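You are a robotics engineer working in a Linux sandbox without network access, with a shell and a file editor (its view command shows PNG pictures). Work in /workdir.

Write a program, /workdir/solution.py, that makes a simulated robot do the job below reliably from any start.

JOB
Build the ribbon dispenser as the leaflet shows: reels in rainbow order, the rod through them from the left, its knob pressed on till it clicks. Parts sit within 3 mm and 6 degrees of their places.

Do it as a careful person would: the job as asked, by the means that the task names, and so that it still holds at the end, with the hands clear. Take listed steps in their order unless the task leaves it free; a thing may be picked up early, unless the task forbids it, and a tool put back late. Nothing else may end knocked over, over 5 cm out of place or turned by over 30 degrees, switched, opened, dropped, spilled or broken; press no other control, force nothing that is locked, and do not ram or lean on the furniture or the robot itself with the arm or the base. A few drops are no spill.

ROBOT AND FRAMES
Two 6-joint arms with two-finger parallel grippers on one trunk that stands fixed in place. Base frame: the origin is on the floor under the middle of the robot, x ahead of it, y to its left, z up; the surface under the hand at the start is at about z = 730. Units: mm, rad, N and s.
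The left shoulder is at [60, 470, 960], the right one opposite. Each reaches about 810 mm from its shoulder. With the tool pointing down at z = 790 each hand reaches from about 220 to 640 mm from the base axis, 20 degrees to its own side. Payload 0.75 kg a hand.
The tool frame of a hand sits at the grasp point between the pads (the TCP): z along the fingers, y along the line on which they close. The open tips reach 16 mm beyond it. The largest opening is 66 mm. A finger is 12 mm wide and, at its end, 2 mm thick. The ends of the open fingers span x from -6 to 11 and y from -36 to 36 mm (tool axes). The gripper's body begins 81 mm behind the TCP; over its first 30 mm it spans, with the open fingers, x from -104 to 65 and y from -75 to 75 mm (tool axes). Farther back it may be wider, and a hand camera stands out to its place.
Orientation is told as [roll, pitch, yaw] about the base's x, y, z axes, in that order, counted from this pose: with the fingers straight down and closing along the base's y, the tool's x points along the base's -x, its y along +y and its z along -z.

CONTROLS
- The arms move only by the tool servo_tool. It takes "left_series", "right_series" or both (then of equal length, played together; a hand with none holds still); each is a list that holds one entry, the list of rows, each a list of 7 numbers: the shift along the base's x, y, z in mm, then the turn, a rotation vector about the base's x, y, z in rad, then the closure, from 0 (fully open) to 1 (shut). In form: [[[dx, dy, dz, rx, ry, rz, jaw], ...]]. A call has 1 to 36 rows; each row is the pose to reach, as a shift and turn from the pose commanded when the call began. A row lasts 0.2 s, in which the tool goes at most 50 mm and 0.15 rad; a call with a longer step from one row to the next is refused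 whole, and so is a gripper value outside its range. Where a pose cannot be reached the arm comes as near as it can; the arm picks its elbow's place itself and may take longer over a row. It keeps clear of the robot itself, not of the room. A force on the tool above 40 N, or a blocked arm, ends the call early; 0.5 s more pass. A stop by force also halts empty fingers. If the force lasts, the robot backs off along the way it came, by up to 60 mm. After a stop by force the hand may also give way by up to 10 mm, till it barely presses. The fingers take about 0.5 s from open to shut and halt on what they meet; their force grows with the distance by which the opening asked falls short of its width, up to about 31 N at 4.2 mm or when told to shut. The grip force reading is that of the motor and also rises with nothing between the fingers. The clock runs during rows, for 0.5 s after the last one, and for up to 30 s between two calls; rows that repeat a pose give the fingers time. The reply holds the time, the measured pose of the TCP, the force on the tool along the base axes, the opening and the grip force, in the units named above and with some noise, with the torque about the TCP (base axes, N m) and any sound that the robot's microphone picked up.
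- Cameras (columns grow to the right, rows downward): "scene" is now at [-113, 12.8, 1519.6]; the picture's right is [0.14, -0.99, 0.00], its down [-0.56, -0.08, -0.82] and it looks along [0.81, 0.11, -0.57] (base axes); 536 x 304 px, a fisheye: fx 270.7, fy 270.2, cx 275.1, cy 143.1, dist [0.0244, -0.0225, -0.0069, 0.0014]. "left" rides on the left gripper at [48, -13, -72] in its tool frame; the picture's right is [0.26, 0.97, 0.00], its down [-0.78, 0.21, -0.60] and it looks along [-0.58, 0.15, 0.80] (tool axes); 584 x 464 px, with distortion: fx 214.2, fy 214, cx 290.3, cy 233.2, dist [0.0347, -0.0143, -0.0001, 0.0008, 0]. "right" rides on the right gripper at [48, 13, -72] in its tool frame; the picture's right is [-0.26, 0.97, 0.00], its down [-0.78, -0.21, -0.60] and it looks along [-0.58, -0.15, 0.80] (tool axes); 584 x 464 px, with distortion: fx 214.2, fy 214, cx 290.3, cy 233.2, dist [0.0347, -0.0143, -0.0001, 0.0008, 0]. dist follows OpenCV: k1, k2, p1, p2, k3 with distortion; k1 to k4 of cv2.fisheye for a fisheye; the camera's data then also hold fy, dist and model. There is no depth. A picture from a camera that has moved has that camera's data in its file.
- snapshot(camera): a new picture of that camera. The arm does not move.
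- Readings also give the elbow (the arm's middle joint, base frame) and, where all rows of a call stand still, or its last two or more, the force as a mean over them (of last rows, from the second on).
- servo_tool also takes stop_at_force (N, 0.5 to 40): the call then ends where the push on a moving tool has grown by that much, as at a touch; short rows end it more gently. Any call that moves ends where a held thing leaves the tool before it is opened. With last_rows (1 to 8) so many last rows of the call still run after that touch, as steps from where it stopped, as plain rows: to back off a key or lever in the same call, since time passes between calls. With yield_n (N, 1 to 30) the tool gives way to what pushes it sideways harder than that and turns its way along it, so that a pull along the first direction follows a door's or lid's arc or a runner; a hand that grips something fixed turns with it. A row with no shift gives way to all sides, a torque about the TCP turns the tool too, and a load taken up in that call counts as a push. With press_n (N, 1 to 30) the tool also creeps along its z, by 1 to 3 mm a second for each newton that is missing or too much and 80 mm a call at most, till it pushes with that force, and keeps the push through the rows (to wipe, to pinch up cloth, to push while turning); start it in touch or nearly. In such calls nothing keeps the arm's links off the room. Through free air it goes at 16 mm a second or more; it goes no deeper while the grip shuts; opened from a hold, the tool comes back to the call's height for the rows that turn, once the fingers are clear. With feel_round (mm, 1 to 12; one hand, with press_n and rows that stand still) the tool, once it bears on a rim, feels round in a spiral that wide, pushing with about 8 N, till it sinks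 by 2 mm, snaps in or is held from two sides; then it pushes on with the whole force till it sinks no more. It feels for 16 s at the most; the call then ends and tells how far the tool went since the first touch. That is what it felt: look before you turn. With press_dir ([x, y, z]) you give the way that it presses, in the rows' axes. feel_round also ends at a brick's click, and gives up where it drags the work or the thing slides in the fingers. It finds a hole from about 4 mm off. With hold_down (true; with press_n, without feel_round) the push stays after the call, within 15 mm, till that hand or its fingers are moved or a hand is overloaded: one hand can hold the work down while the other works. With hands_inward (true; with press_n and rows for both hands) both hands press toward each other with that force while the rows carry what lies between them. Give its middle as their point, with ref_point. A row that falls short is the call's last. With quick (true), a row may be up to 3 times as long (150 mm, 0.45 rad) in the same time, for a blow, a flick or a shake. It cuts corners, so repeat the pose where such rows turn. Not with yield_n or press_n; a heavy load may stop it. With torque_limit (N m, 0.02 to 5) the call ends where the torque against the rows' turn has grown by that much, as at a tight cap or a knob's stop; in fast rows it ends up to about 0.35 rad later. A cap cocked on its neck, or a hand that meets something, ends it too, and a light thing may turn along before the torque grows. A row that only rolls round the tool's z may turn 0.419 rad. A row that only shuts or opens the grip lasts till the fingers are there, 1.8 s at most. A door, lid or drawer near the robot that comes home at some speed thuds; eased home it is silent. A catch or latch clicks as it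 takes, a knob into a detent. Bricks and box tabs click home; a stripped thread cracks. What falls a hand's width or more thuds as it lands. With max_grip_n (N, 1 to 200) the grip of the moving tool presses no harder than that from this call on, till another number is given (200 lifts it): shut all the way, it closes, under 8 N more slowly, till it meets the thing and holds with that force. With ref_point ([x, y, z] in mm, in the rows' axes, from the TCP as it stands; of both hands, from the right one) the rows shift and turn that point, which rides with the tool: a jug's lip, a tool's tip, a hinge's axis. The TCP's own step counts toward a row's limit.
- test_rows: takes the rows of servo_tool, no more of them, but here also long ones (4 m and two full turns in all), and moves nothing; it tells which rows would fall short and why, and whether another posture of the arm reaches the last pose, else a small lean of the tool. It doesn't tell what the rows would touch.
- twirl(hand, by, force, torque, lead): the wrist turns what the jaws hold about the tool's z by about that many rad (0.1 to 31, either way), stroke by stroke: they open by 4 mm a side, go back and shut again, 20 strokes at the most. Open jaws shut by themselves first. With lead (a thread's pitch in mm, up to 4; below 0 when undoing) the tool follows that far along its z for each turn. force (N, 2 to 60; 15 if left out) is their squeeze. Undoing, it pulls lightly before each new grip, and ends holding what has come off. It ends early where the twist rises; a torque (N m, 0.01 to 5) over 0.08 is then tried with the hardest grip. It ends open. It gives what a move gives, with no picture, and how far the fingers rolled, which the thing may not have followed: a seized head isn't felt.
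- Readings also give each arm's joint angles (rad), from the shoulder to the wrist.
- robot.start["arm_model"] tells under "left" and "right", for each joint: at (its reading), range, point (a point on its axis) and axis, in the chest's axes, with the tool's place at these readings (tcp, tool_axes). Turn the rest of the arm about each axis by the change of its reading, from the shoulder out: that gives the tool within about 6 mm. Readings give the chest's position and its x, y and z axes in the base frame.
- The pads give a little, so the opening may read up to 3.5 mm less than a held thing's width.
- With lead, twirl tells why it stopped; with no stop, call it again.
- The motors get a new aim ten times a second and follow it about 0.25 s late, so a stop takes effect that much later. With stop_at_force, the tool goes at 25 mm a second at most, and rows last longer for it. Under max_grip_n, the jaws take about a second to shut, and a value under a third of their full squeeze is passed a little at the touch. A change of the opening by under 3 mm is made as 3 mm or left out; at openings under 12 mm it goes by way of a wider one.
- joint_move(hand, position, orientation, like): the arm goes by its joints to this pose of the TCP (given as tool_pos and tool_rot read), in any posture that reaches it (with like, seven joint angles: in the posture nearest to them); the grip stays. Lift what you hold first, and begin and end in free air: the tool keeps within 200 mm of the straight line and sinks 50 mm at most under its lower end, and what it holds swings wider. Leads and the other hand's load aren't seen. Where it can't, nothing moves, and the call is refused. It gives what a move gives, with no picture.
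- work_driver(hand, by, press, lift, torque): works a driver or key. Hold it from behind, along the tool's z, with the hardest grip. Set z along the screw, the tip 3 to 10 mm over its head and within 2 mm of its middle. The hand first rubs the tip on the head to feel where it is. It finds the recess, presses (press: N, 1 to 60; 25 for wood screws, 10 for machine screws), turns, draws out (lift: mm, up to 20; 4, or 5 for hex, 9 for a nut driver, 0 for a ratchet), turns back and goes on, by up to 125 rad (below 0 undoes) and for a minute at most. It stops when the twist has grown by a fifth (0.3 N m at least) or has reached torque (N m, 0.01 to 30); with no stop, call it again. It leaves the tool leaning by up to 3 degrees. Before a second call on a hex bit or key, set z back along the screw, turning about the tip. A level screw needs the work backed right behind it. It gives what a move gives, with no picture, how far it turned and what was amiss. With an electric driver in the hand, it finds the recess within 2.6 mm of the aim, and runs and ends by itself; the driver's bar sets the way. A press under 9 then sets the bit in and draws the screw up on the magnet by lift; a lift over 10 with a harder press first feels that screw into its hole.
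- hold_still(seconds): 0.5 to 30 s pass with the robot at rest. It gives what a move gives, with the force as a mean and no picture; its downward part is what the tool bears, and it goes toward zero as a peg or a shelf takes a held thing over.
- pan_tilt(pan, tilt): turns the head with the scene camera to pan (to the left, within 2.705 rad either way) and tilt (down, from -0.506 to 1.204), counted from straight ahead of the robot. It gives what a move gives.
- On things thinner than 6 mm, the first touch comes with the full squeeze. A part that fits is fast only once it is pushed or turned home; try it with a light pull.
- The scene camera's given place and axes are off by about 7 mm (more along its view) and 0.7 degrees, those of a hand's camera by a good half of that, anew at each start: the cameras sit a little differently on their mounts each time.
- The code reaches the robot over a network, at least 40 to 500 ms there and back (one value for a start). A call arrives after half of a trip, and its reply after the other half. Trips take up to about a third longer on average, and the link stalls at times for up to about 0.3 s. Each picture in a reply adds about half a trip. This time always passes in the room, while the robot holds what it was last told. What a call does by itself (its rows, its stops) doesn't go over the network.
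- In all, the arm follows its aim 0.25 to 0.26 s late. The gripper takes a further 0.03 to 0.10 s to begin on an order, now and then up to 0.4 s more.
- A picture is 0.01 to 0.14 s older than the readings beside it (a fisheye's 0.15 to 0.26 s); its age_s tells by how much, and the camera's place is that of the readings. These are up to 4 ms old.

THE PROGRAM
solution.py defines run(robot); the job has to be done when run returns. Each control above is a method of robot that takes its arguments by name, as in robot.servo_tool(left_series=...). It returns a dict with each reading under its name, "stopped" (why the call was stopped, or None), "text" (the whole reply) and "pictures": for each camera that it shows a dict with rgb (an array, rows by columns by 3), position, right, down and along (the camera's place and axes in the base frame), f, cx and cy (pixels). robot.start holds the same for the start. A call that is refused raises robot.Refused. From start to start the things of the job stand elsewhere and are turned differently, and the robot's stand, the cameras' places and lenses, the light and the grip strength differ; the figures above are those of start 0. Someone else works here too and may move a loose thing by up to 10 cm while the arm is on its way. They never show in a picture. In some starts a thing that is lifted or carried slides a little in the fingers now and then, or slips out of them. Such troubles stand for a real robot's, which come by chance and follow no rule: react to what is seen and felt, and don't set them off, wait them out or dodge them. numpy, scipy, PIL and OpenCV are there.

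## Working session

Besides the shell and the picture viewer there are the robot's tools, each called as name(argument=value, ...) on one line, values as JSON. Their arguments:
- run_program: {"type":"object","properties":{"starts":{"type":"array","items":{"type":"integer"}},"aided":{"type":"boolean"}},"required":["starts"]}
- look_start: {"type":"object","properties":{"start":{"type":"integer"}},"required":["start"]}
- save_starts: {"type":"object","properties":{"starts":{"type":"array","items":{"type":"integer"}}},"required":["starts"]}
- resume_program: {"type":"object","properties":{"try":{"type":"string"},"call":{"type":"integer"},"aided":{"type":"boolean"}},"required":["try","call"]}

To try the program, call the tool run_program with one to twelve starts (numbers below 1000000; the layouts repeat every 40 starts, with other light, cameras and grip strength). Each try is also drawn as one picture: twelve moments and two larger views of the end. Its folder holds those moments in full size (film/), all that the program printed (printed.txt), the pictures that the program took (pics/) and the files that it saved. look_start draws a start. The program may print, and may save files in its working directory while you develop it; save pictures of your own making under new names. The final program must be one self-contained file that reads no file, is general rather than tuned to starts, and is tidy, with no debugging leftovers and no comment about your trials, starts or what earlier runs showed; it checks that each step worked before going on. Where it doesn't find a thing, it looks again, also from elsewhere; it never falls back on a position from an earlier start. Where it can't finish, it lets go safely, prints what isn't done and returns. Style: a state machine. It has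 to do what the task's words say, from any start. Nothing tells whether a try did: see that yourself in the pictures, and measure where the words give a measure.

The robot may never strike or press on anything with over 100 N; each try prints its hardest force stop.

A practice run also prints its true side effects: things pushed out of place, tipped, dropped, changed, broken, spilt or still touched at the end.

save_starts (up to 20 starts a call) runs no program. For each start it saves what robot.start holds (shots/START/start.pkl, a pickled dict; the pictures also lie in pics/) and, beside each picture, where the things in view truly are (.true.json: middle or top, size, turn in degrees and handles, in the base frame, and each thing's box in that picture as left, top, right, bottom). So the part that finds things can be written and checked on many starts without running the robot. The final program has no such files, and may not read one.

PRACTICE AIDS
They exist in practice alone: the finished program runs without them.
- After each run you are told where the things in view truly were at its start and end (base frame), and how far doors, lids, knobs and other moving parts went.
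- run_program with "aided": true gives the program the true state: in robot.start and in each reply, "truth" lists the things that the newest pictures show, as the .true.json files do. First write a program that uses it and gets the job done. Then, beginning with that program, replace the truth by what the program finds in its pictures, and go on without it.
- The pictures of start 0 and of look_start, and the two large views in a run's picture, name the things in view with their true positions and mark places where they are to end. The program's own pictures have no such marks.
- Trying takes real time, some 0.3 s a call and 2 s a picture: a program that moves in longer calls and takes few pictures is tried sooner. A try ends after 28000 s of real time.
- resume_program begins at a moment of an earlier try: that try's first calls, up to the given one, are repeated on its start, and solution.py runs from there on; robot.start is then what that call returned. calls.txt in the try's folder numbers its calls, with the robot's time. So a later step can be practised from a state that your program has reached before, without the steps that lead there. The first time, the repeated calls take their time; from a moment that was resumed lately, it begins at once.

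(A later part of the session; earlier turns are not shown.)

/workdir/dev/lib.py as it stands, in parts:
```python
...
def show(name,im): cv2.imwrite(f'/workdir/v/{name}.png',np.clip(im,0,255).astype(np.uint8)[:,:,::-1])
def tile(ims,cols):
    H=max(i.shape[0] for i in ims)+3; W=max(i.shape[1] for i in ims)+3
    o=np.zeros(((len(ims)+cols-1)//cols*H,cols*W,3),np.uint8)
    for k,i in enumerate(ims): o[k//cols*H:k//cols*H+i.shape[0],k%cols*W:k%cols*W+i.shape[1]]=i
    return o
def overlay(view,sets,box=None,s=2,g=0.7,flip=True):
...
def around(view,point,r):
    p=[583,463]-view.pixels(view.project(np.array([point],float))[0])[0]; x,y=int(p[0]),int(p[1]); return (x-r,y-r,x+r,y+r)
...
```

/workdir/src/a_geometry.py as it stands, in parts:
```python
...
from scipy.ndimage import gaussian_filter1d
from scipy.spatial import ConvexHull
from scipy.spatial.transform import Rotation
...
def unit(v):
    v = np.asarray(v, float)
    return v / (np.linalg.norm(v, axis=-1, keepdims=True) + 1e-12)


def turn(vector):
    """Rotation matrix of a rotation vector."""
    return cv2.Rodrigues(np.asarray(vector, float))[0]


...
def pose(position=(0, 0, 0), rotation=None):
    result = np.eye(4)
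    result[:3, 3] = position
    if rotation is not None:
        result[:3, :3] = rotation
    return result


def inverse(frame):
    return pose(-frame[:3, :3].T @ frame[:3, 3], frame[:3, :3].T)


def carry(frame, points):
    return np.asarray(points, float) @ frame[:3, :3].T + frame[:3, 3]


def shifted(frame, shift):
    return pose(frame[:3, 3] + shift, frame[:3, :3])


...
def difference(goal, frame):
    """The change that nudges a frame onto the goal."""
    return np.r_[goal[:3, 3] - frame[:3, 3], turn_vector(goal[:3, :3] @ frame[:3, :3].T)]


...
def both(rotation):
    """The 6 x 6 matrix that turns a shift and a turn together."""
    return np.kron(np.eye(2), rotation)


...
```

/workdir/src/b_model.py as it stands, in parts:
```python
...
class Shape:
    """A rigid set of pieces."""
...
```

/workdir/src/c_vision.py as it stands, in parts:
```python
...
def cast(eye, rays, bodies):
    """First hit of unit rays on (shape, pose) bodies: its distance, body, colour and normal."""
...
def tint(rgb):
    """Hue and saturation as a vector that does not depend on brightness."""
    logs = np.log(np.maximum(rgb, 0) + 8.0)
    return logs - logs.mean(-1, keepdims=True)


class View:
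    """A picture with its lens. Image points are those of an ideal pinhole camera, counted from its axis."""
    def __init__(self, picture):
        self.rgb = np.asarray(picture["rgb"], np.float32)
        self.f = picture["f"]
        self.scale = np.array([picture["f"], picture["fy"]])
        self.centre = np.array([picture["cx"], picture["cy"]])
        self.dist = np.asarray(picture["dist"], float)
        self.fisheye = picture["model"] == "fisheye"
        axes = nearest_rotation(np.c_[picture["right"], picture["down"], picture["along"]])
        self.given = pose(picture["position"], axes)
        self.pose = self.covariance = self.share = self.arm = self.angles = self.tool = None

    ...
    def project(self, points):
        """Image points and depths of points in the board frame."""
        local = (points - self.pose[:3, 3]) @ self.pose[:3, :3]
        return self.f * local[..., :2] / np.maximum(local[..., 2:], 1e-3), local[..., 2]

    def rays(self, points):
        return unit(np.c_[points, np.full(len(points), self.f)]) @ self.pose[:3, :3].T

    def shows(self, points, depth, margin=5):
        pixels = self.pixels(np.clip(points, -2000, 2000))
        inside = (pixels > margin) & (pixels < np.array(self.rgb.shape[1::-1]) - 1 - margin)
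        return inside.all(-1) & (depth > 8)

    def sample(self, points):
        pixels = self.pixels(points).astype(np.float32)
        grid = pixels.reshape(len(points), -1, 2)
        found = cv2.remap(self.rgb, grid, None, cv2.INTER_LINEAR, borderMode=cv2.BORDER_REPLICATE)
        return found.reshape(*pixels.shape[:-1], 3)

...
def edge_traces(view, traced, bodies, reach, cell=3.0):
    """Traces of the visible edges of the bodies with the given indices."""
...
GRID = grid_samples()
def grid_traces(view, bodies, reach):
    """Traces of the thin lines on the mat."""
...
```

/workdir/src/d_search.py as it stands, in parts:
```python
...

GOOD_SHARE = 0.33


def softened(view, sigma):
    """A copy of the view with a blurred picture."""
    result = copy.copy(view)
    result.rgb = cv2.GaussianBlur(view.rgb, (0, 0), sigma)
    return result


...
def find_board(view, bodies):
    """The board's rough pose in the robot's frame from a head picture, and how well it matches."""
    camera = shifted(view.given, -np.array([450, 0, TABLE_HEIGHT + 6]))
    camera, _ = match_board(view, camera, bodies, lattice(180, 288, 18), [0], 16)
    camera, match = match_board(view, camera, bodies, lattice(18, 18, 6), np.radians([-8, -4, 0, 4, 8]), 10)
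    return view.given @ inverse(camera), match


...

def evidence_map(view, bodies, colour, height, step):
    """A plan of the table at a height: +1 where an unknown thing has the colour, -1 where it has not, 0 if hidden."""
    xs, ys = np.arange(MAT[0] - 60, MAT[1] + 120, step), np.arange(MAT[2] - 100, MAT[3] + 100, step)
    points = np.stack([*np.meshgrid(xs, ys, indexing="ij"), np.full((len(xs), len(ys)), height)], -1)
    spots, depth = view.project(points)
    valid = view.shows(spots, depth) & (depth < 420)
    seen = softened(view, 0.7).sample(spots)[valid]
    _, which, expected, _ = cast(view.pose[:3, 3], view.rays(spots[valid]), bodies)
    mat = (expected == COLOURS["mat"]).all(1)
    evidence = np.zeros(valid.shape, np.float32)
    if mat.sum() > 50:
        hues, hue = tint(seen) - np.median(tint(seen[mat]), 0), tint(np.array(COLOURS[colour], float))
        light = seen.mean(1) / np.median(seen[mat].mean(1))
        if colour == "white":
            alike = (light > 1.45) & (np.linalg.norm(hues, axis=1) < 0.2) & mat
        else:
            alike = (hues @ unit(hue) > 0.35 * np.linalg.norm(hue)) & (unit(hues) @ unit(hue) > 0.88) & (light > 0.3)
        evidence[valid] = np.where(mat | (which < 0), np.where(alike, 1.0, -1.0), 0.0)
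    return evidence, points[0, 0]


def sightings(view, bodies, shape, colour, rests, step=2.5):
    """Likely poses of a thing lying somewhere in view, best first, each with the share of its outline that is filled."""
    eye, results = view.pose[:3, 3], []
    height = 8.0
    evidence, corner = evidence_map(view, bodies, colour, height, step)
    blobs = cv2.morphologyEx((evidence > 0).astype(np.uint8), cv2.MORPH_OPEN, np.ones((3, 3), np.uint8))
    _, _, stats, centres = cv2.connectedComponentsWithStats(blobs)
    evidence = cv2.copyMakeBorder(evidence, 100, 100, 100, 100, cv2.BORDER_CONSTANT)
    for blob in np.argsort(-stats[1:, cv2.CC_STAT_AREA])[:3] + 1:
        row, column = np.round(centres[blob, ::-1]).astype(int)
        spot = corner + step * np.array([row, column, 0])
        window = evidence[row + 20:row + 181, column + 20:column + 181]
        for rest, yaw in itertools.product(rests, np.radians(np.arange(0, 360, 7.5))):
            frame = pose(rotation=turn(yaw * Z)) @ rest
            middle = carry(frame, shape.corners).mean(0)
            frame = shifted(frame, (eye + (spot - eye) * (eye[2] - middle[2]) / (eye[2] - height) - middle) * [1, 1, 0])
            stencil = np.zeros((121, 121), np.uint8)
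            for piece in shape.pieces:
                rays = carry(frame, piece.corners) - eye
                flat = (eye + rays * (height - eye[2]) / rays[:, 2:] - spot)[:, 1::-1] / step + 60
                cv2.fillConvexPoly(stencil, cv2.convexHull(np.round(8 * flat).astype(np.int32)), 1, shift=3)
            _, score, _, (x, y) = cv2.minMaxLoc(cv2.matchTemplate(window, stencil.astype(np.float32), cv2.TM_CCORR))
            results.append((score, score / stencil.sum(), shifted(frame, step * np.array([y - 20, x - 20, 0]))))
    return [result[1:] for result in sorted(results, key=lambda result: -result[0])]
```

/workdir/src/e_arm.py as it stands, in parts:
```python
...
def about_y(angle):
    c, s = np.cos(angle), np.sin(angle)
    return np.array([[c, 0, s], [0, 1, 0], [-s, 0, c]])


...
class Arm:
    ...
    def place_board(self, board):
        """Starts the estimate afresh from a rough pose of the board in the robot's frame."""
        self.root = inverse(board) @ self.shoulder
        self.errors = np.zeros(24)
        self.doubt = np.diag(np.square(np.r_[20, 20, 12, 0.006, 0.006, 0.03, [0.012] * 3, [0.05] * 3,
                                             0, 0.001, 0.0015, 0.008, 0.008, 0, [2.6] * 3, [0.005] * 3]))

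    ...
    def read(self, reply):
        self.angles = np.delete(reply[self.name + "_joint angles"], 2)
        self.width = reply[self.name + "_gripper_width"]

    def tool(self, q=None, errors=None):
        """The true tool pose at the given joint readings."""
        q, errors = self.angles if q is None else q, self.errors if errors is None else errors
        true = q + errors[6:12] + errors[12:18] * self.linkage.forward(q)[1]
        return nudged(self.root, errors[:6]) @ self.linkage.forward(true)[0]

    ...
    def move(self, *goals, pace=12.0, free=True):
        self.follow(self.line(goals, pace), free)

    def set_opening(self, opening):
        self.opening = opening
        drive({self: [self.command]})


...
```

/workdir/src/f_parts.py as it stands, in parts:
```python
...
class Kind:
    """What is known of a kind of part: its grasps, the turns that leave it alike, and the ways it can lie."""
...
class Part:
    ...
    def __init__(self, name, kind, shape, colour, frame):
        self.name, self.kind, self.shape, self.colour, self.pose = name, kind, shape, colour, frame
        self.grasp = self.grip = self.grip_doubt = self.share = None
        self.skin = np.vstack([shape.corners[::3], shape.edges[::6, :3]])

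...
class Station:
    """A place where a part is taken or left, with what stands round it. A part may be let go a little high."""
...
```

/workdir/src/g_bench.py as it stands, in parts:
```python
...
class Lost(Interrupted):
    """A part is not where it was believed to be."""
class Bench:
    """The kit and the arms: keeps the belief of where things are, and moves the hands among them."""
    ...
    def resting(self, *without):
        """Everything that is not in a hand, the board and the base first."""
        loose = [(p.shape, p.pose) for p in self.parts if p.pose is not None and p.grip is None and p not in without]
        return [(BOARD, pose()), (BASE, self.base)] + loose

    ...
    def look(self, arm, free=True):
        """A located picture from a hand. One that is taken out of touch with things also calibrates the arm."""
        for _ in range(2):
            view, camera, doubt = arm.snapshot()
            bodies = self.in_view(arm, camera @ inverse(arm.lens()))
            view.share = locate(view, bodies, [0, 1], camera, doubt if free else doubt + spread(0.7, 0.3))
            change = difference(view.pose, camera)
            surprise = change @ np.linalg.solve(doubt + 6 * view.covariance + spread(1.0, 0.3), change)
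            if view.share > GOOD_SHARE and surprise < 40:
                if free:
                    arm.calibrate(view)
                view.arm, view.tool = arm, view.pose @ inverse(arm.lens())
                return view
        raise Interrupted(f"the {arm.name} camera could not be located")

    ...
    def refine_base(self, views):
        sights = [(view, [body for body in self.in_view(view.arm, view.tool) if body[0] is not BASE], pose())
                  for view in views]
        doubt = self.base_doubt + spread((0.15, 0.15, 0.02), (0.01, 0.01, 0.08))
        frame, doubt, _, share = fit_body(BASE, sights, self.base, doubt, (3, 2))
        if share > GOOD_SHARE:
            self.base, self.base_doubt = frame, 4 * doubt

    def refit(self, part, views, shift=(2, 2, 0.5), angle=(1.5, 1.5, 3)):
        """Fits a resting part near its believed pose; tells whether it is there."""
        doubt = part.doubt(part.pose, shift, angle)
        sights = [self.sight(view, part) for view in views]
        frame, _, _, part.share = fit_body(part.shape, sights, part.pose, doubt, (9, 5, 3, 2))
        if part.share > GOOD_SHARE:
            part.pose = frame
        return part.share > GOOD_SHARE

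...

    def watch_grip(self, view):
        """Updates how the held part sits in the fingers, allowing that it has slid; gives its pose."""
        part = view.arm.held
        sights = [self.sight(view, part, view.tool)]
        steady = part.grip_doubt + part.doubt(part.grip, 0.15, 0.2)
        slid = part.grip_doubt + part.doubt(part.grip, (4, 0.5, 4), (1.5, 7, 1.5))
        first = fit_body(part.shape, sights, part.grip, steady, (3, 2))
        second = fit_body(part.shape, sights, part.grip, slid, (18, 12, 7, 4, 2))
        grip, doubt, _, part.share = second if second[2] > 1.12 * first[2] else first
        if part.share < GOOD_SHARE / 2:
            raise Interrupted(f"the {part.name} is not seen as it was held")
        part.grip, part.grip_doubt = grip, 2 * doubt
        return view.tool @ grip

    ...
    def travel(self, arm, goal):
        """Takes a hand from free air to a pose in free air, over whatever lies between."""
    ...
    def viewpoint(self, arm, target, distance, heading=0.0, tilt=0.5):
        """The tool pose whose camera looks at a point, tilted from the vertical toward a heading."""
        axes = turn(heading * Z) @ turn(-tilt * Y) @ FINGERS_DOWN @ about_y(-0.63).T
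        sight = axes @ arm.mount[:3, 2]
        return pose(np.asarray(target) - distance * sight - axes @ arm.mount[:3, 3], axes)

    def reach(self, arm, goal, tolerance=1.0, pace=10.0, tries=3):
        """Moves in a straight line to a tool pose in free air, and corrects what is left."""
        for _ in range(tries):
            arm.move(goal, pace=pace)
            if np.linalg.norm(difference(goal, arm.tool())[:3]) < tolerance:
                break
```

```bash
cd /workdir; python3 - <<'E'
s=open('/workdir/src/d_search.py').read()
a=s.index("def evidence_map"); b=s.index("def sightings")
s=s[:a]+'''def balance(view, bodies):
    """Notes the mat's tint and light in a located view; colours are judged against them."""
    spots, depth = view.project(GRID[::3, :3] + [6, 6, 0])
    spots = spots[view.shows(spots, depth)]
    mat = (cast(view.pose[:3, 3], view.rays(spots), bodies)[2] == COLOURS["mat"]).all(1)
    seen = view.sample(spots[mat]) if mat.sum() > 10 else np.full((1, 3), 100.0)
    view.neutral, view.light = np.median(tint(seen), 0), np.median(seen.mean(1))


def resembles(view, seen, colours):
    """Which of the seen colours may be those of the model."""
    hues, wanted = tint(seen) - view.neutral, tint(np.asarray(colours, float))
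    size, light = np.linalg.norm(wanted, axis=-1), seen.mean(1) / view.light
    coloured = ((hues * unit(wanted)).sum(1) > 0.35 * size) & ((unit(hues) * unit(wanted)).sum(1) > 0.88) & (light > 0.25)
    return np.where(size > 0.15, coloured, (light > 1.3) & (np.linalg.norm(hues, axis=1) < 0.25))


def face_colours(view, shape, frame, bodies):
    """The seen and the modelled colours on the visible faces of a shape."""
    spots, depth = view.project(carry(frame, shape.corners))
    low, high = np.clip(spots.min(0), -450, 450), np.clip(spots.max(0), -450, 450)
    spots = np.array(list(itertools.product(*np.linspace(low, high, 36).T)))
    spots = spots[view.shows(spots, np.full(len(spots), depth.max()))]
    _, which, colours, _ = cast(view.pose[:3, 3], view.rays(spots), [(shape, frame)] + bodies)
    keep = (which == 0) & (colours.max(1, initial=0) > 125)
    return (view.sample(spots[keep]) if keep.any() else np.empty((0, 3))), colours[keep]


def evidence_map(view, bodies, colour, height, step):
    """A plan of the table at a height: +1 where an unknown thing has the colour, -1 where it has not, 0 if hidden."""
    xs, ys = np.arange(MAT[0] - 25, MAT[1] + 90, step), np.arange(MAT[2] - 50, MAT[3] + 40, step)
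    points = np.stack([*np.meshgrid(xs, ys, indexing="ij"), np.full((len(xs), len(ys)), height)], -1)
    spots, depth = view.project(points)
    valid = view.shows(spots, depth) & (depth < 420)
    _, which, expected, _ = cast(view.pose[:3, 3], view.rays(spots[valid]), bodies)
    bare = (expected == COLOURS["mat"]).all(1) | ((which < 0) & (colour != "white"))
    alike = resembles(view, softened(view, 0.7).sample(spots)[valid], COLOURS[colour])
    evidence = np.zeros(valid.shape, np.float32)
    evidence[valid] = bare * np.where(alike, 1.0, -1.0)
    return evidence, points[0, 0]


'''+s[b:]
s=s.replace('''            _, score, _, (x, y) = cv2.minMaxLoc(cv2.matchTemplate(window, stencil.astype(np.float32), cv2.TM_CCORR))
''','''            rim = cv2.dilate(stencil, np.ones((7, 7), np.uint8)) - stencil
            scores = (cv2.matchTemplate(window, stencil.astype(np.float32), cv2.TM_CCORR)
                      - cv2.matchTemplate(np.maximum(window, 0), rim.astype(np.float32), cv2.TM_CCORR))
            _, score, _, (x, y) = cv2.minMaxLoc(scores)
''')
open('/workdir/src/d_search.py','w').write(s)
s=open('/workdir/src/c_vision.py').read()
s=s.replace("self.pose = self.covariance = self.share = self.arm = self.angles = self.tool = None","self.pose = self.covariance = self.share = self.neutral = self.light = None\n        self.arm = self.angles = self.tool = None")
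open('/workdir/src/c_vision.py','w').write(s)
s=open('/workdir/src/g_bench.py').read()
s=s.replace('''                view.arm, view.tool = arm,''','''                balance(view, bodies)
                view.arm, view.tool = arm,''')
a=s.index("    def refit"); b=s.index("    def watch_grip")
s=s[:a]+'''    def coloured(self, part, frame, view):
        """The share of a part's visible faces that have its colours, were it at the given pose."""
        seen, colours = face_colours(view, part.shape, frame, self.sight(view, part)[1])
        return resembles(view, seen, colours).sum() / (len(seen) + 5)

    def refit(self, part, views, shift=(2, 2, 0.5), angle=(1.5, 1.5, 3)):
        """Fits a resting part near its believed pose; tells whether it is there."""
        doubt = part.doubt(part.pose, shift, angle)
        sights = [self.sight(view, part) for view in views]
        frame, _, _, share = fit_body(part.shape, sights, part.pose, doubt, (9, 5, 3, 2))
        there = share > GOOD_SHARE and max(self.coloured(part, frame, view) for view in views) > GOOD_COLOUR
        if there:
            part.pose = frame
        return there

    def spot(self, part, view):
        """Searches a whole view for a part that lies loose; tells whether it was found."""
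        sight, best = self.sight(view, part), 0
        for filled, frame in sightings(view, sight[1], part.shape, part.colour, part.kind.rests)[:6]:
            if filled > 0.4:
                doubt = part.doubt(frame, (5, 5, 1), (2, 2, 8))
                frame, _, score, share = fit_body(part.shape, [sight], frame, doubt, (12, 8, 5, 3, 2))
                if score > best and share > GOOD_SHARE and self.coloured(part, frame, view) > GOOD_COLOUR:
                    part.pose, best = frame, score
        return best > 0

'''+s[b:]
s=s.replace("grip, doubt, _, part.share = second","grip, doubt, _, share = second").replace("if part.share < GOOD_SHARE / 2","if share < GOOD_SHARE / 2")
s=s.replace('''        axes = turn(heading * Z) @ turn(-tilt * Y) @ FINGERS_DOWN @ about_y(-0.63).T
''','''        axes = turn(heading * Z) @ turn((0.63 - tilt) * Y) @ FINGERS_DOWN
''')
open('/workdir/src/g_bench.py','w').write(s)
s=open('/workdir/src/f_parts.py').read()
s=s.replace("self.grip_doubt = self.share = None","self.grip_doubt = None")
open('/workdir/src/f_parts.py','w').write(s)
s=open('/workdir/src/d_search.py').read()
s=s.replace("GOOD_SHARE = 0.33","GOOD_SHARE = 0.33\nGOOD_COLOUR = 0.45")
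open('/workdir/src/d_search.py','w').write(s)
E
cat > src/h_job.py <<'E'


# ---------------------------------------------------------------- the job

SURVEY_VIEWS = ((0.0, 0.6, 270), (1.3, 0.6, 210), (0.0, 1.0, 240), (-1.2, 0.5, 200), (-2.2, 0.35, 190), (0.3, 0.25, 200))


def camera_toward_robot(tool):
    """A preference for poses whose camera sees the work from the front."""
    return 0.5 * (1 + tool[0, 0])


class Job:
    """The state machine: each state does one thing, checks it, and returns the next state."""

    def __init__(self, robot):
        self.robot = robot
        self.bench = Bench(robot)
        self.part = self.plan = None

    def find_kit(self):
        bench = self.bench
        board, match = find_board(View(self.robot.start["pictures"]["scene"]), bench.resting())
        for arm in bench.arms:
            arm.place_board(board)
        return self.survey

    def survey(self):
        bench, views = self.bench, []
        for arm in (bench.right, bench.left):
            target = np.clip(carry(arm.root, (400, -arm.side * 290, 0)), (-70, -220, 0), (30, 260, 0))
            for heading, tilt, distance in SURVEY_VIEWS:
                bench.travel(arm, bench.viewpoint(arm, target, distance, -arm.side * heading, tilt))
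                try:
                    views.append(bench.look(arm))
                except Interrupted as trouble:
                    print(trouble)
        bench.refine_base(views)
        for reel in bench.reels:
            seen = [tint(face_colours(view, reel.shape, reel.pose, bench.sight(view, reel)[1])[0]) - view.neutral
                    for view in views]
            seen = np.vstack(seen)
            hue = unit(seen[np.linalg.norm(seen, axis=1) > 0.25].mean(0))
            reel.scores = [hue @ unit(tint(np.array(COLOURS[colour], float))) for colour in RAINBOW]
        order = linear_sum_assignment(-np.array([reel.scores for reel in bench.reels]).T)[1]
        bench.reels = [bench.reels[i] for i in order]
        for reel, colour in zip(bench.reels, RAINBOW):
            reel.name, reel.colour, reel.shape = colour + " reel", colour, REELS[colour]
        any(bench.spot(bench.rail, view) for view in views)
        return self.experiment

    def take(self, part, plan):
        bench, arm, grasp = self.bench, plan.arm, plan.grasp
        part.pose = plan.start
        arm.opening = grasp.opening
        bench.travel(arm, part.pose @ grasp.pose @ pose(-50 * Z))
        if not bench.refit(part, [bench.look(arm)]):
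            raise Lost(part.name)
        bench.reach(arm, part.pose @ grasp.pose, 1.0)
        view = bench.look(arm)
        if not bench.refit(part, [view], (1, 1, 0.3)):
            raise Lost(part.name)
        arm.set_opening(0)
        view = bench.look(arm, free=False)
        doubt = part.doubt(part.pose, (1.5, 1.5, 0.3), (2, 2, 2))
        frame, doubt, _, share = fit_body(part.shape, [bench.sight(view, part)], part.pose, doubt, (6, 3, 2))
        part.grasp, part.grip = grasp, inverse(view.tool) @ frame
        part.grip_doubt = 2 * both(view.tool[:3, :3].T) @ doubt @ both(view.tool[:3, :3]) + part.doubt(part.grip, 0.3, 0.4)
        arm.held = part
        arm.move(shifted(arm.tool(), 35 * Z), pace=8, free=False)
        bench.watch_grip(bench.look(arm))

    def experiment(self):
        bench = self.bench
        part = bench.cheeks[0]
        goal = bench.base @ pose((0, CHEEK_Y, BASE_TOP - TAB_DEPTH))
        obstacles = bench.obstacles(part)
        plan = plan_carry(part, Station(part, part.pose, obstacles, camera_toward_robot),
                          Station(part, goal, obstacles, camera_toward_robot), bench.arms)
        self.take(part, plan)
        arm = plan.arm
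        bench.travel(arm, shifted(plan.end, 40 * Z) @ inverse(part.grip))
        for height in (18, 12.5, 12.5, 12.5, 7, -1):
            view = bench.look(arm)
            frame = bench.watch_grip(view)
            print(np.round(difference(frame, plan.end) * [1, 1, 1, 57, 57, 57], 2))
            arm.move(shifted(plan.end, height * Z) @ inverse(part.grip), pace=3, free=height > 10)
        frame = bench.watch_grip(bench.look(arm, False))
        print(np.round(difference(frame, plan.end) * [1, 1, 1, 57, 57, 57], 2))
        return None

    def step(self, state):
        return state()

    def run(self, state=None):
        state = state or self.find_kit
        while state:
            state = self.step(state)


def run(robot):
    Job(robot).run()
E
sed -i 's/^from scipy.spatial import ConvexHull/from scipy.optimize import linear_sum_assignment\nfrom scipy.spatial import ConvexHull/' src/a_geometry.py
cat > dev/harness.py <<'E'
"""dev wrapper: logs calls, traces fits, checkpoints"""
import sys, os, pickle, time, shutil, traceback, glob, copy
import numpy as np
import prog as P
np.set_printoptions(precision=1,suppress=True,linewidth=200)
D=np.array([1,1,1,57.3,57.3,57.3])
class Link:
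    def __init__(s,robot,n=0): s.r=robot; s.start=robot.start; s.Refused=robot.Refused; s.n=n; s.log=[]; s.t=0
    def __getattr__(s,name):
        if name.startswith('__'): raise AttributeError
        def f(**k):
            r=getattr(s.r,name)(**k); s.n+=1; s.t=r.get('t',s.t)
            s.log.append((s.n,name,k,{a:b for a,b in r.items() if a!='pictures'}))
            if r.get('stopped'): say('STOPPED',r['stopped'])
            snd=[l for l in r['text'].split('\n') if 'sound' in l or 'heard' in l or 'click' in l or 'thud' in l]
            if snd: say('SOUND',snd)
            return r
        return f
    def __reduce__(s): return (int,())
L=None; TR=open('trace.txt','w'); FITS=[]
def say(*a): print('%3d %4.0f'%(L.n,L.t),*a,file=TR,flush=True)
P.say=say
def wrap(cls,name,after):
    f=getattr(cls,name)
    def g(*a,**k):
        r=f(*a,**k); after(r,*a,**k); return r
    setattr(cls,name,g)
def small(v):
    v=copy.copy(v); v.rgb=v.rgb.astype(np.uint8); v.arm=v.arm and v.arm.name; return v
def names(bodies):
    N={id(getattr(P,n)):n for n in('BOARD','BASE','CHEEK','ROD','KNOB','RAIL')}; N.update({id(s):'REELS["%s"]'%c for c,s in P.REELS.items()}); N.update({id(s):'FINGERS[%d]'%c for c,s in P.FINGERS.items()})
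    return [(N.get(id(s)),f.copy()) for s,f in bodies]
def install():
    loc=P.locate
    def locate(view,bodies,fixed,prior,cov):
        t=time.time(); sh=loc(view,bodies,fixed,prior,cov); view.n=L.n
        say('  cam %.2f'%sh,P.difference(view.pose,prior)*D,'%.1fs'%(time.time()-t))
        os.makedirs('views',exist_ok=True); pickle.dump((small(view),names(bodies),prior,cov),open('views/%03d.pkl'%L.n,'wb')); return sh
    P.locate=locate
    fb=P.fit_body
    def fit_body(shape,sights,prior,cov,reaches,start=None):
        r=fb(shape,sights,prior,cov,reaches,start); nm=names([(shape,prior)])[0][0]
        say('    fit',nm,'%.0f %.2f'%r[2:],P.difference(r[0],prior)*D,'sd',np.sqrt(np.diag(r[1]))*D)
        FITS.append((L.n,nm,[(getattr(v,'n',0),names(b),c) for v,b,c in sights],prior,cov,reaches,r)); return r
    P.fit_body=fit_body
    wrap(P.Bench,'coloured',lambda r,*a: say('      colour %.2f'%r))
    wrap(P.Arm,'follow',lambda r,a,path,*x,**k: say('  move',a.name[0],len(path),'at',a.tool()[:3,3],'err',P.difference(a.tool(),a.tool(path[-1]))*D,'F',np.array(L.log[-1][3][a.name+'_force']).round().astype(int)))
    wrap(P.Arm,'set_opening',lambda r,a,o: say('  jaw',a.name[0],o,a.width))
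    pc=P.plan_carry
    def plan_carry(part,*a,**k):
        t=time.time(); p=pc(part,*a,**k)
        if p.arm: say('plan',part.name,p.arm.name,'%.1f'%p.cost,'take',np.round((p.start@p.grasp.pose)[:3,2]*10),'cam',np.round((p.start@p.grasp.pose)[:3,0]*10),'leave',np.round((p.end@p.grasp.pose)[:3,2]*10),'cam',np.round((p.end@p.grasp.pose)[:3,0]*10),p.end[:3,3],'tcp',p.grasp.pose[:3,3],'%.1fs'%(time.time()-t))
        else: say('no plan',part.name)
        return p
    P.plan_carry=plan_carry
    st=P.Job.step
    def step(job,state):
        say('STATE',state.__name__,getattr(job.part,'name',''))
        os.makedirs('ck',exist_ok=True); pickle.dump((job,state.__name__,L.n),open('ck/%03d_%s.pkl'%(L.n,state.__name__),'wb'))
        return st(job,state)
    P.Job.step=step
    def pr(*a): say('PRINT',*a); print(*a)
    P.print=pr
    P.Shape.__reduce__=lambda s:(shape_named,(names([(s,np.eye(4))])[0][0],))
    P.Kind.__reduce__=lambda s:(shape_named,([n for n in dir(P) if getattr(P,n) is s][0],))
    P.View.__reduce__=lambda s:(int,())
def shape_named(n): return eval(n,vars(P))
def run(robot,resume=None,hook=None):
    global L
    L=Link(robot); install(); shutil.copy(P.__file__,'prog.py.txt'); t=time.time()
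    try:
        if resume:
            job,state,L.n=pickle.load(open(glob.glob('/workdir/runs/'+resume)[0],'rb'))
            job.robot=job.bench.robot=L
            for a in job.bench.arms: a.robot=L
            state=getattr(job,state)
        else: job=P.Job(L); state=None
        if hook: state=hook(job,state) or state
        job.run(state)
    finally:
        say('END real %.0f s'%(time.time()-t)); pickle.dump(L.log,open('log.pkl','wb')); pickle.dump(FITS,open('fits.pkl','wb'))
E
cat > dev/mk.sh <<'E'
#!/bin/bash
# mk.sh [checkpoint glob] [hook file] : dev build;   mk.sh final : clean build
cd /workdir; cat src/[a-y]_*.py > dev/prog.py; python3 -m py_compile dev/prog.py || exit 1
if [ "$1" = final ]; then cp dev/prog.py solution.py; exit; fi
{ echo "import sys; sys.path.insert(0,'/workdir/dev'); import harness; from prog import *; import prog as P; hook=None"; [ -n "$2" ] && cat dev/$2; echo "def run(robot): harness.run(robot,'$1' or None,hook)"; } > solution.py
E
chmod +x dev/mk.sh; dev/mk.sh
```

```text
(no output)
```

run_program(starts=[0], aided=true)

```text
start 0: the program crashed; ended at 0 s after 0 calls; force stops 0; side effects: none; picture: runs/009_start0/film.png
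truly, at the start (base frame, mm): end cheek middle [575.0, 260.0, 777.0], turned -90.0 degrees; end cheek middle [575.0, 180.0, 777.0], turned -90.0 degrees; red satin reel middle [575.0, -290.0, 763.0], turned 9.0 degrees; orange satin reel middle [475.0, -350.0, 763.0], turned 10.0 degrees; yellow satin reel middle [475.0, -230.0, 763.0], turned 15.0 degrees; green satin reel middle [575.0, -230.0, 763.0], turned 11.0 degrees; blue satin reel middle [475.0, -290.0, 763.0], turned 12.0 degrees; purple satin reel middle [575.0, -350.0, 763.0], turned 7.0 degrees; reel rod middle [404.0, 217.0, 753.0], turned 0.0 degrees; tie rail middle [396.0, -19.0, 741.0], turned 73.0 degrees; rod knob middle [371.0, -290.0, 747.0], turned 180.0 degrees; ribbon project board middle [470.0, -30.0, 741.0], turned -90.0 degrees; dispenser base middle [500.0, -50.0, 752.0], turned -90.0 degrees; folded yellow t-shirt middle [505.0, -554.0, 761.0], turned -89.0 degrees; folded yellow t-shirt middle [515.0, -550.0, 740.0], turned -91.0 degrees
truly, at the end (base frame, mm): end cheek middle [575.0, 260.0, 777.0], turned -90.0 degrees; end cheek middle [575.0, 180.0, 777.0], turned -90.0 degrees; red satin reel middle [575.0, -290.0, 763.0], turned 9.0 degrees; orange satin reel middle [475.0, -350.0, 763.0], turned 10.0 degrees; yellow satin reel middle [475.0, -230.0, 763.0], turned 15.0 degrees; green satin reel middle [575.0, -230.0, 763.0], turned 11.0 degrees; blue satin reel middle [475.0, -290.0, 763.0], turned 12.0 degrees; purple satin reel middle [575.0, -350.0, 763.0], turned 7.0 degrees; reel rod middle [404.0, 217.0, 753.0], turned 0.0 degrees; tie rail middle [396.0, -19.0, 741.0], turned 73.0 degrees; rod knob middle [371.0, -290.0, 747.0], turned 180.0 degrees; ribbon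 project board middle [470.0, -30.0, 741.0], turned -90.0 degrees; dispenser base middle [500.0, -50.0, 752.0], turned -90.0 degrees; folded yellow t-shirt middle [505.0, -554.0, 761.0], turned -89.0 degrees; folded yellow t-shirt middle [515.0, -550.0, 740.0], turned -91.0 degrees
Traceback (most recent call last):
  File "solution.py", line 2, in run
    def run(robot): harness.run(robot,'' or None,hook)
                    ~~~~~~~~~~~^^^^^^^^^^^^^^^^^^^^^^^
  File "/workdir/dev/harness.py", line 79, in run
    job.run(state)
    ~~~~~~~^^^^^^^
  File "/workdir/dev/prog.py", line 1418, in run
    state = self.step(state)
  File "/workdir/dev/harness.py", line 60, in step
    return st(job,state)
  File "/workdir/dev/prog.py", line 1413, in step
    return state()
  File "/workdir/dev/prog.py", line 1343, in find_kit
    board, match = find_board(View(self.robot.start["pictures"]["scene"]), bench.resting())
                   ~~~~~~~~~~^^^^^^^^^^^^^^^^^^^^^^^^^^^^^^^^^^^^^^^^^^^^^^^^^^^^^^^^^^^^^^
  File "/workdir/dev/prog.py", line 615, in find_board
    camera, _ = match_board(view, camera, bodies, lattice(180, 288, 18), [0], 16)
                ~~~~~~~~~~~^^^^^^^^^^^^^^^^^^^^^^^^^^^^^^^^^^^^^^^^^^^^^^^^^^^^^^
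  File "/workdir/dev/prog.py", line 591, in match_board
    soft = softened(view, 0.4 * grain * view.f / np.linalg.norm(eye))
  File "/workdir/dev/prog.py", line 571, in softened
    result.rgb = cv2.GaussianBlur(view.rgb, (0, 0), sigma)
    ^^^^^^^^^^
AttributeError: 'int' object has no attribute 'rgb' and no __dict__ for setting new attributes
```

```bash
cd /workdir; cat $(ls -d runs/* | tail -1)/trace.txt
```

```text
  0    0 STATE find_kit 
  0    0 END real 0 s
```

```bash
cd /workdir; sed -i '/P.View.__reduce__/d' dev/harness.py; dev/mk.sh; cat > dev/tr.sh <<'E'
#!/bin/bash
# tr.sh [run prefix] [from] [to] : print a trace
d=$(ls -d /workdir/runs/${1}* | tail -1); awk -v a=${2:-0} -v b=${3:-99999} '$1>=a && $1<=b' $d/trace.txt | sed 's/  */ /g; s/\[ /[/g; s/\. / /g; s/\.\]/]/g'
E
chmod +x dev/tr.sh
```

```text
(no output)
```

run_program(starts=[0], aided=true)

```text
start 0: the program ran to its end; ended at 141 s after 55 calls; force stops 0; side effects: rd cheek1 is still touched; picture: runs/010_start0/film.png
truly, at the start (base frame, mm): end cheek middle [575.0, 260.0, 777.0], turned -90.0 degrees; end cheek middle [575.0, 180.0, 777.0], turned -90.0 degrees; red satin reel middle [575.0, -290.0, 763.0], turned 9.0 degrees; orange satin reel middle [475.0, -350.0, 763.0], turned 10.0 degrees; yellow satin reel middle [475.0, -230.0, 763.0], turned 15.0 degrees; green satin reel middle [575.0, -230.0, 763.0], turned 11.0 degrees; blue satin reel middle [475.0, -290.0, 763.0], turned 12.0 degrees; purple satin reel middle [575.0, -350.0, 763.0], turned 7.0 degrees; reel rod middle [404.0, 217.0, 753.0], turned 0.0 degrees; tie rail middle [396.0, -19.0, 741.0], turned 73.0 degrees; rod knob middle [371.0, -290.0, 747.0], turned 180.0 degrees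; ribbon project board middle [470.0, -30.0, 741.0], turned -90.0 degrees; dispenser base middle [500.0, -50.0, 752.0], turned -90.0 degrees; folded yellow t-shirt middle [505.0, -554.0, 761.0], turned -89.0 degrees; folded yellow t-shirt middle [515.0, -550.0, 740.0], turned -91.0 degrees
truly, at the end (base frame, mm): end cheek middle [575.0, 260.0, 777.0], turned -90.0 degrees; end cheek middle [501.0, 24.0, 793.0], turned -90.0 degrees; red satin reel middle [575.0, -290.0, 763.0], turned -8.0 degrees; orange satin reel middle [475.0, -350.0, 763.0], turned -4.0 degrees; yellow satin reel middle [475.0, -230.0, 763.0], turned -107.0 degrees; green satin reel middle [575.0, -230.0, 763.0], turned -108.0 degrees; blue satin reel middle [475.0, -290.0, 763.0], turned -8.0 degrees; purple satin reel middle [575.0, -350.0, 763.0], turned -4.0 degrees; reel rod middle [404.0, 217.0, 753.0], turned 0.0 degrees; tie rail middle [396.0, -19.0, 741.0], turned 73.0 degrees; rod knob middle [371.0, -290.0, 747.0], turned 180.0 degrees; dispenser base middle [500.0, -50.0, 752.0], turned -90.0 degrees; ribbon project board middle [470.0, -30.0, 741.0], turned -90.0 degrees; folded yellow t-shirt middle [505.0, -554.0, 761.0], turned -89.0 degrees; folded yellow t-shirt middle [515.0, -550.0, 740.0], turned -91.0 degrees; dispenser leaflet middle [857.0, -41.0, 863.0], turned -88.0 degrees
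the left camera could not be located
[-0.4 -0.9 39.2 -0.2 -0.5  0.3]
[-0.9 -0.7 17.2 -0.  -0.7 -0. ]
[-0.7 -0.2 13.   0.2 -0.5 -0.1]
[-1.2 -1.3 12.9  0.  -0.2 -0.1]
[-0.8 -1.2 12.9  0.  -0.4 -0.1]
[ 1.6 -2.4 10.9 -0.7 -0.6 -0.2]
[ 1.7 -2.8  9.3 -0.5 -0.6 -0.6]
```

```bash
cd /workdir; dev/tr.sh
```

```text
 0 0 STATE find_kit 
 0 0 STATE survey 
 3 12 move l 44 at [-180.1 447.2 254.4] err [-0.1 1.1 0.3 0 0.1 -0.3] F [3 0 1]
 5 17 move r 16 at [-153.5 -114 145.1] err [-0.8 1.1 -2.4 -0 0.3 -0.2] F [-2 -3 0]
 6 17 cam 0.46 [15.7 3.5 2.3 -1.5 2.5 4.7] 1.3s
 7 23 move r 19 at [-87.6 -205.9 98.9] err [-0.2 -0.2 0.5 -0.2 -0.1 -0.2] F [4 2 -1]
 8 23 cam 0.62 [-0.4 0.6 -0.7 0.4 -0.4 -0.1] 0.5s
 9 31 move r 33 at [-176.9 -119.6 79.9] err [0.3 0.1 0.3 -0.1 0 0.3] F [2 2 -2]
 10 31 cam 0.58 [0.1 1.3 -0.7 -0.8 -0.2 -0.2] 0.9s
 11 38 move r 28 at [-52.8 -86 97.1] err [0 0.1 0.9 0.1 0 -0 ] F [-3 -3 0]
 12 38 cam 0.58 [0.3 0.2 0.8 0.3 -0.1 0 ] 0.3s
 13 43 move r 15 at [-14.7 -124.1 93.1] err [0.2 -0.1 -0.9 -0.2 0.3 -0.1] F [3 2 -1]
 14 43 cam 0.67 [-0.1 -0.2 -0 0.1 -0.1 0 ] 0.2s
 16 52 move r 30 at [-82 -135.8 106.9] err [1.2 -0.6 0.1 -0.1 -0.1 0.1] F [-3 -2 0]
 17 52 cam 0.60 [0 0.1 0 -0.1 -0 -0.1] 0.2s
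 19 61 move r 36 at [-171.1 -360.6 253.3] err [-0.4 0.1 -0.8 0.1 0.2 0.4] F [3 1 1]
 20 68 move l 29 at [-154.7 188.7 145.3] err [-1.3 0.7 -2.5 0.3 0.2 0.2] F [-2 4 1]
 21 68 cam 0.29 [5.9 13 -1.7 2.6 -2 0.7] 3.6s
 22 68 cam 0.29 [5.9 13 -1.7 2.5 -2 0.7] 4.4s
 22 68 PRINT the left camera could not be located
 23 81 move l 19 at [-86 280.6 97.4] err [1.1 1.8 -1.3 0.1 0 0.2] F [0 1 2]
 24 81 cam 0.56 [9 16.9 3.1 2.2 -1.4 0.4] 1.4s
 25 90 move l 32 at [-178.1 191.8 79.6] err [-0.1 -0.7 -0.1 0 0.1 -0.2] F [1 -4 -2]
 26 90 cam 0.50 [-3.8 1.1 -3 0.2 0 -0.1] 0.4s
 27 97 move l 29 at [-54.5 156.9 97.7] err [-0.8 -1.2 1.2 -0.3 0 -0.1] F [-4 4 0]
 28 97 cam 0.57 [-0.7 -5.6 -0.7 0.6 0.5 0 ] 0.9s
 29 102 move l 16 at [-15.6 195.4 94.1] err [-0.4 -0.3 -0.3 0.1 -0.1 -0.3] F [5 -3 -2]
 30 102 cam 0.65 [-0.7 0.4 0.1 -0 -0 -0.1] 0.2s
 32 111 move l 31 at [-83.2 208.5 107 ] err [0.5 0.3 -0.2 0.1 -0 -0 ] F [-2 2 1]
 33 111 cam 0.63 [0.5 -0.7 -0.2 0.3 -0.1 0 ] 0.2s
 33 111 fit BASE 1377 0.70 [0 0.1 0.1 0 -0 -0 ] sd [0 0 0 0 0 0]
 33 111 fit RAIL 104 0.42 [-0.6 -0.6 0.4 0.5 2.3 -1.6] sd [0.3 0.4 0.9 0.5 1.1 0.1]
 33 111 colour 0.93
 33 111 fit RAIL 104 0.42 [-0.6 -0.6 0.4 0.5 2.4 -1.6] sd [0.3 0.4 0.9 0.5 1.1 0.1]
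 33 111 colour 0.93
 33 111 fit RAIL 71 0.31 [-2.6 0.5 0 0.1 -0.2 -1.6] sd [0.3 0.6 1 1.5 0.9 0.2]
 33 111 fit RAIL 71 0.31 [-2.6 0.5 0 0.1 -0.2 -1.6] sd [0.3 0.6 1 1.5 0.9 0.2]
 33 111 STATE experiment 
 33 111 plan cheek left 0.4 take [3 0 -9] cam [-9 0 -3] leave [3 0 -9] cam [-9 0 -3] [0 76.6 6.1] tcp [-0.7 0 57.9] 0.0s
 34 117 move l 16 at [56.1 230.5 103.3] err [-1.1 0.5 -1.6 0.1 0.4 0.1] F [6 -2 -1]
 35 117 cam 0.58 [-1.8 -1.3 -0.4 -0.1 -0.2 -0.1] 0.1s
 35 117 fit CHEEK 94 0.61 [0.5 -0 -0.1 -0.1 -0.2 -0.2] sd [0.7 0.2 0.4 0.2 0.6 0.2]
 35 117 colour 0.98
 36 120 move l 7 at [74.8 229.8 58.6] err [0.2 -0.3 0.8 -0.1 0.1 0.1] F [-5 2 1]
 37 120 cam 0.43 [-1.2 0 -0.8 -0 -0.3 -0 ] 0.1s
 37 120 fit CHEEK 93 0.63 [-0.6 0.1 0 0 0.4 0.1] sd [0.6 0.1 0.2 0.1 0.5 0.2]
 37 120 colour 0.99
 38 121 jaw l 0 9.2
 39 121 cam 0.47 [-1.1 0 -0.8 0 -0.4 -0 ] 0.2s
 39 121 fit CHEEK 49 0.43 [-0.2 -0.4 0.1 1 1.1 0.3] sd [0.5 0.1 0.2 0.2 0.7 0.3]
 40 124 move l 7 at [75.3 230.7 91.9] err [-0.3 1.4 -1.3 0.3 0 0.4] F [0 0 -2]
 41 124 cam 0.51 [-1 -0.3 -0.7 0 -0.3 -0 ] 0.2s
 41 124 fit CHEEK 73 0.54 [-0.2 -0.5 0.1 0.5 -0.3 -0.1] sd [0.6 0.1 0.3 0.1 0.6 0.2]
 41 124 fit CHEEK 77 0.55 [-2.4 -0.3 0.7 0.5 -2.2 0.4] sd [0.3 0.1 0.3 0.1 0.5 0.2]
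 42 128 move l 15 at [-1 75.9 103.9] err [0.3 -0.6 -0.4 -0.1 0.1 0.4] F [0 0 1]
 43 128 cam 0.59 [-1.5 0.2 -0.4 -0.1 -0.2 -0 ] 0.2s
 43 128 fit CHEEK 65 0.52 [-0.4 -0.2 -0.2 0.1 -0.4 0.1] sd [0.6 0.1 0.3 0.1 0.7 0.2]
 43 128 fit CHEEK 72 0.57 [-1.9 -0.2 0.1 0.2 -1.6 0.4] sd [0.3 0.1 0.3 0.1 0.5 0.2]
 43 128 PRINT [-0.4 -0.9 39.2 -0.2 -0.5 0.3]
 44 132 move l 10 at [-2.5 76.6 80.7] err [-1.1 0 -1.3 0.1 0 0.1] F [0 0 2]
 45 132 cam 0.62 [-0.4 -0.1 -0.2 -0.1 -0.1 -0 ] 0.1s
 45 132 fit CHEEK 67 0.52 [-0.5 -0.1 -0.1 0.1 -0.5 0.1] sd [0.4 0.1 0.3 0.1 0.5 0.2]
 45 132 fit CHEEK 71 0.54 [-1.2 -0.1 0.1 0.2 -1.1 0.3] sd [0.3 0.1 0.3 0.2 0.5 0.2]
 45 132 PRINT [-0.9 -0.7 17.2 -0 -0.7 -0 ]
 46 134 move l 3 at [-2.2 76 77.1] err [-0.9 -0.6 0.9 0.1 -0.2 -0.2] F [-4 5 0]
 47 134 cam 0.59 [-0.3 -0.2 -0.3 -0 -0.1 -0 ] 0.2s
 47 134 fit CHEEK 67 0.52 [-0.2 -0 -0.1 -0 -0.2 0 ] sd [0.4 0.1 0.3 0.1 0.5 0.2]
 47 134 fit CHEEK 68 0.52 [-1 0.1 0.1 0 -0.7 0.3] sd [0.3 0.1 0.3 0.2 0.5 0.2]
 47 134 PRINT [-0.7 -0.2 13 0.2 -0.5 -0.1]
 48 135 move l 2 at [-2.3 75.8 76.2] err [-1.1 -0.8 0.1 0 0 -0.1] F [-5 6 1]
 49 135 cam 0.60 [-0.1 0 -0.1 -0 -0.1 -0 ] 0.1s
 49 135 fit CHEEK 66 0.51 [-0.2 0 -0 0 -0.1 0 ] sd [0.4 0.1 0.3 0.1 0.4 0.2]
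 49 135 fit CHEEK 67 0.50 [-0.8 0 0.3 0.1 -0.4 0.2] sd [0.3 0.1 0.3 0.2 0.5 0.2]
 49 135 PRINT [-1.2 -1.3 12.9 0 -0.2 -0.1]
 50 137 move l 1 at [-2.3 75.8 76.1] err [-1 -0.8 0.2 0 -0.1 -0.1] F [-5 6 0]
 51 137 cam 0.60 [-0.1 0 -0.1 -0 -0.1 -0 ] 0.1s
 51 137 fit CHEEK 68 0.51 [-0.4 0 0.1 0 -0.2 0.1] sd [0.3 0.1 0.2 0.1 0.4 0.2]
 51 137 fit CHEEK 68 0.51 [-0.6 -0 0.2 0.1 -0.3 0.1] sd [0.3 0.1 0.3 0.2 0.5 0.2]
 51 137 PRINT [-0.8 -1.2 12.9 0 -0.4 -0.1]
 52 139 move l 3 at [-0.1 74.7 74.8] err [1.3 -1.9 4.4 -0.7 -0.4 -0.2] F [-1 2 2]
 53 139 cam 0.57 [-0.6 0.5 -0.3 -0 -0.1 -0 ] 0.2s
 53 139 fit CHEEK 78 0.58 [-0.1 -0 0 0 -0.1 0 ] sd [0.3 0.1 0.2 0.1 0.4 0.2]
 53 139 fit CHEEK 70 0.56 [-0.2 -0.1 0 0.1 -0.2 0 ] sd [0.3 0.1 0.3 0.2 0.5 0.2]
 53 139 PRINT [1.6 -2.4 10.9 -0.7 -0.6 -0.2]
 54 141 move l 6 at [0.5 74.1 73.4] err [1.9 -2.5 10.9 -0.7 -0.5 -0.4] F [-8 10 10]
 55 141 cam 0.56 [-0.7 0.7 -0.2 -0.1 -0.2 -0.1] 0.2s
 55 141 fit CHEEK 50 0.47 [0.1 -0 -0.1 -0.1 0.2 0.2] sd [0.2 0.2 0.2 0.2 0.4 0.2]
 55 141 fit CHEEK 55 0.51 [0.3 0.1 -0.1 -0.1 0.6 0.6] sd [0.3 0.2 0.3 0.3 0.5 0.3]
 55 141 PRINT [1.7 -2.8 9.3 -0.5 -0.6 -0.6]
 55 141 END real 112 s
```

```bash
cd /workdir/dev; cat > ov.py <<'E'
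# ov.py run out scale cols half  n[:x,y,z] ...   crops of logged views with the last fit of each drawn
from lib import *
sys.path.insert(0,'/workdir/dev'); import prog
run=sorted(glob.glob(f'/workdir/runs/{sys.argv[1]}*'))[-1]; s=float(sys.argv[3]); cols=int(sys.argv[4]); half=int(sys.argv[5]); ims=[]
F=pickle.load(open(run+'/fits.pkl','rb'))
def B(b): return [(eval(n),f) for n,f in b]
for a in sys.argv[6:]:
    raw=a.endswith('r'); a=a.rstrip('r'); n=int(a.split(':')[0]); v,b,prior,cov=pickle.load(open(f'{run}/views/{n:03d}.pkl','rb')); v.rgb=v.rgb.astype(np.float32)
    fs=[f for f in F if any(x[0]==n for x in f[2])]; sets=[]; c=None
    if fs:
        f=fs[-1]; _,bb,car=[x for x in f[2] if x[0]==n][0]; fr=car@f[6][0]; c=fr[:3,3]; b=[(f[1],fr)]+bb
        sets=[edge_traces(v,[0],B(b),2,2.0),edge_traces(v,[1,2],B(b),2,3.0)]
    else: sets=[edge_traces(v,[0,1],B(b),2),grid_traces(v,B(b),2)]
    if ':' in a: c=[float(x) for x in a.split(':')[1].split(',')]
    im=overlay(v,[] if raw else sets,around(v,c,half) if half and c is not None else None,s,.75); cv2.putText(im,str(n),(3,14),0,.5,(0,255,255)); ims.append(im)
show(sys.argv[2],tile(ims,cols))
E
python3 ov.py 010 a 3 3 80 41:75,230,62r 45:0,76,45r 51:0,76,38r 41:75,230,62 53:0,76,38 55:0,76,38r
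```

```text
(no output)
```

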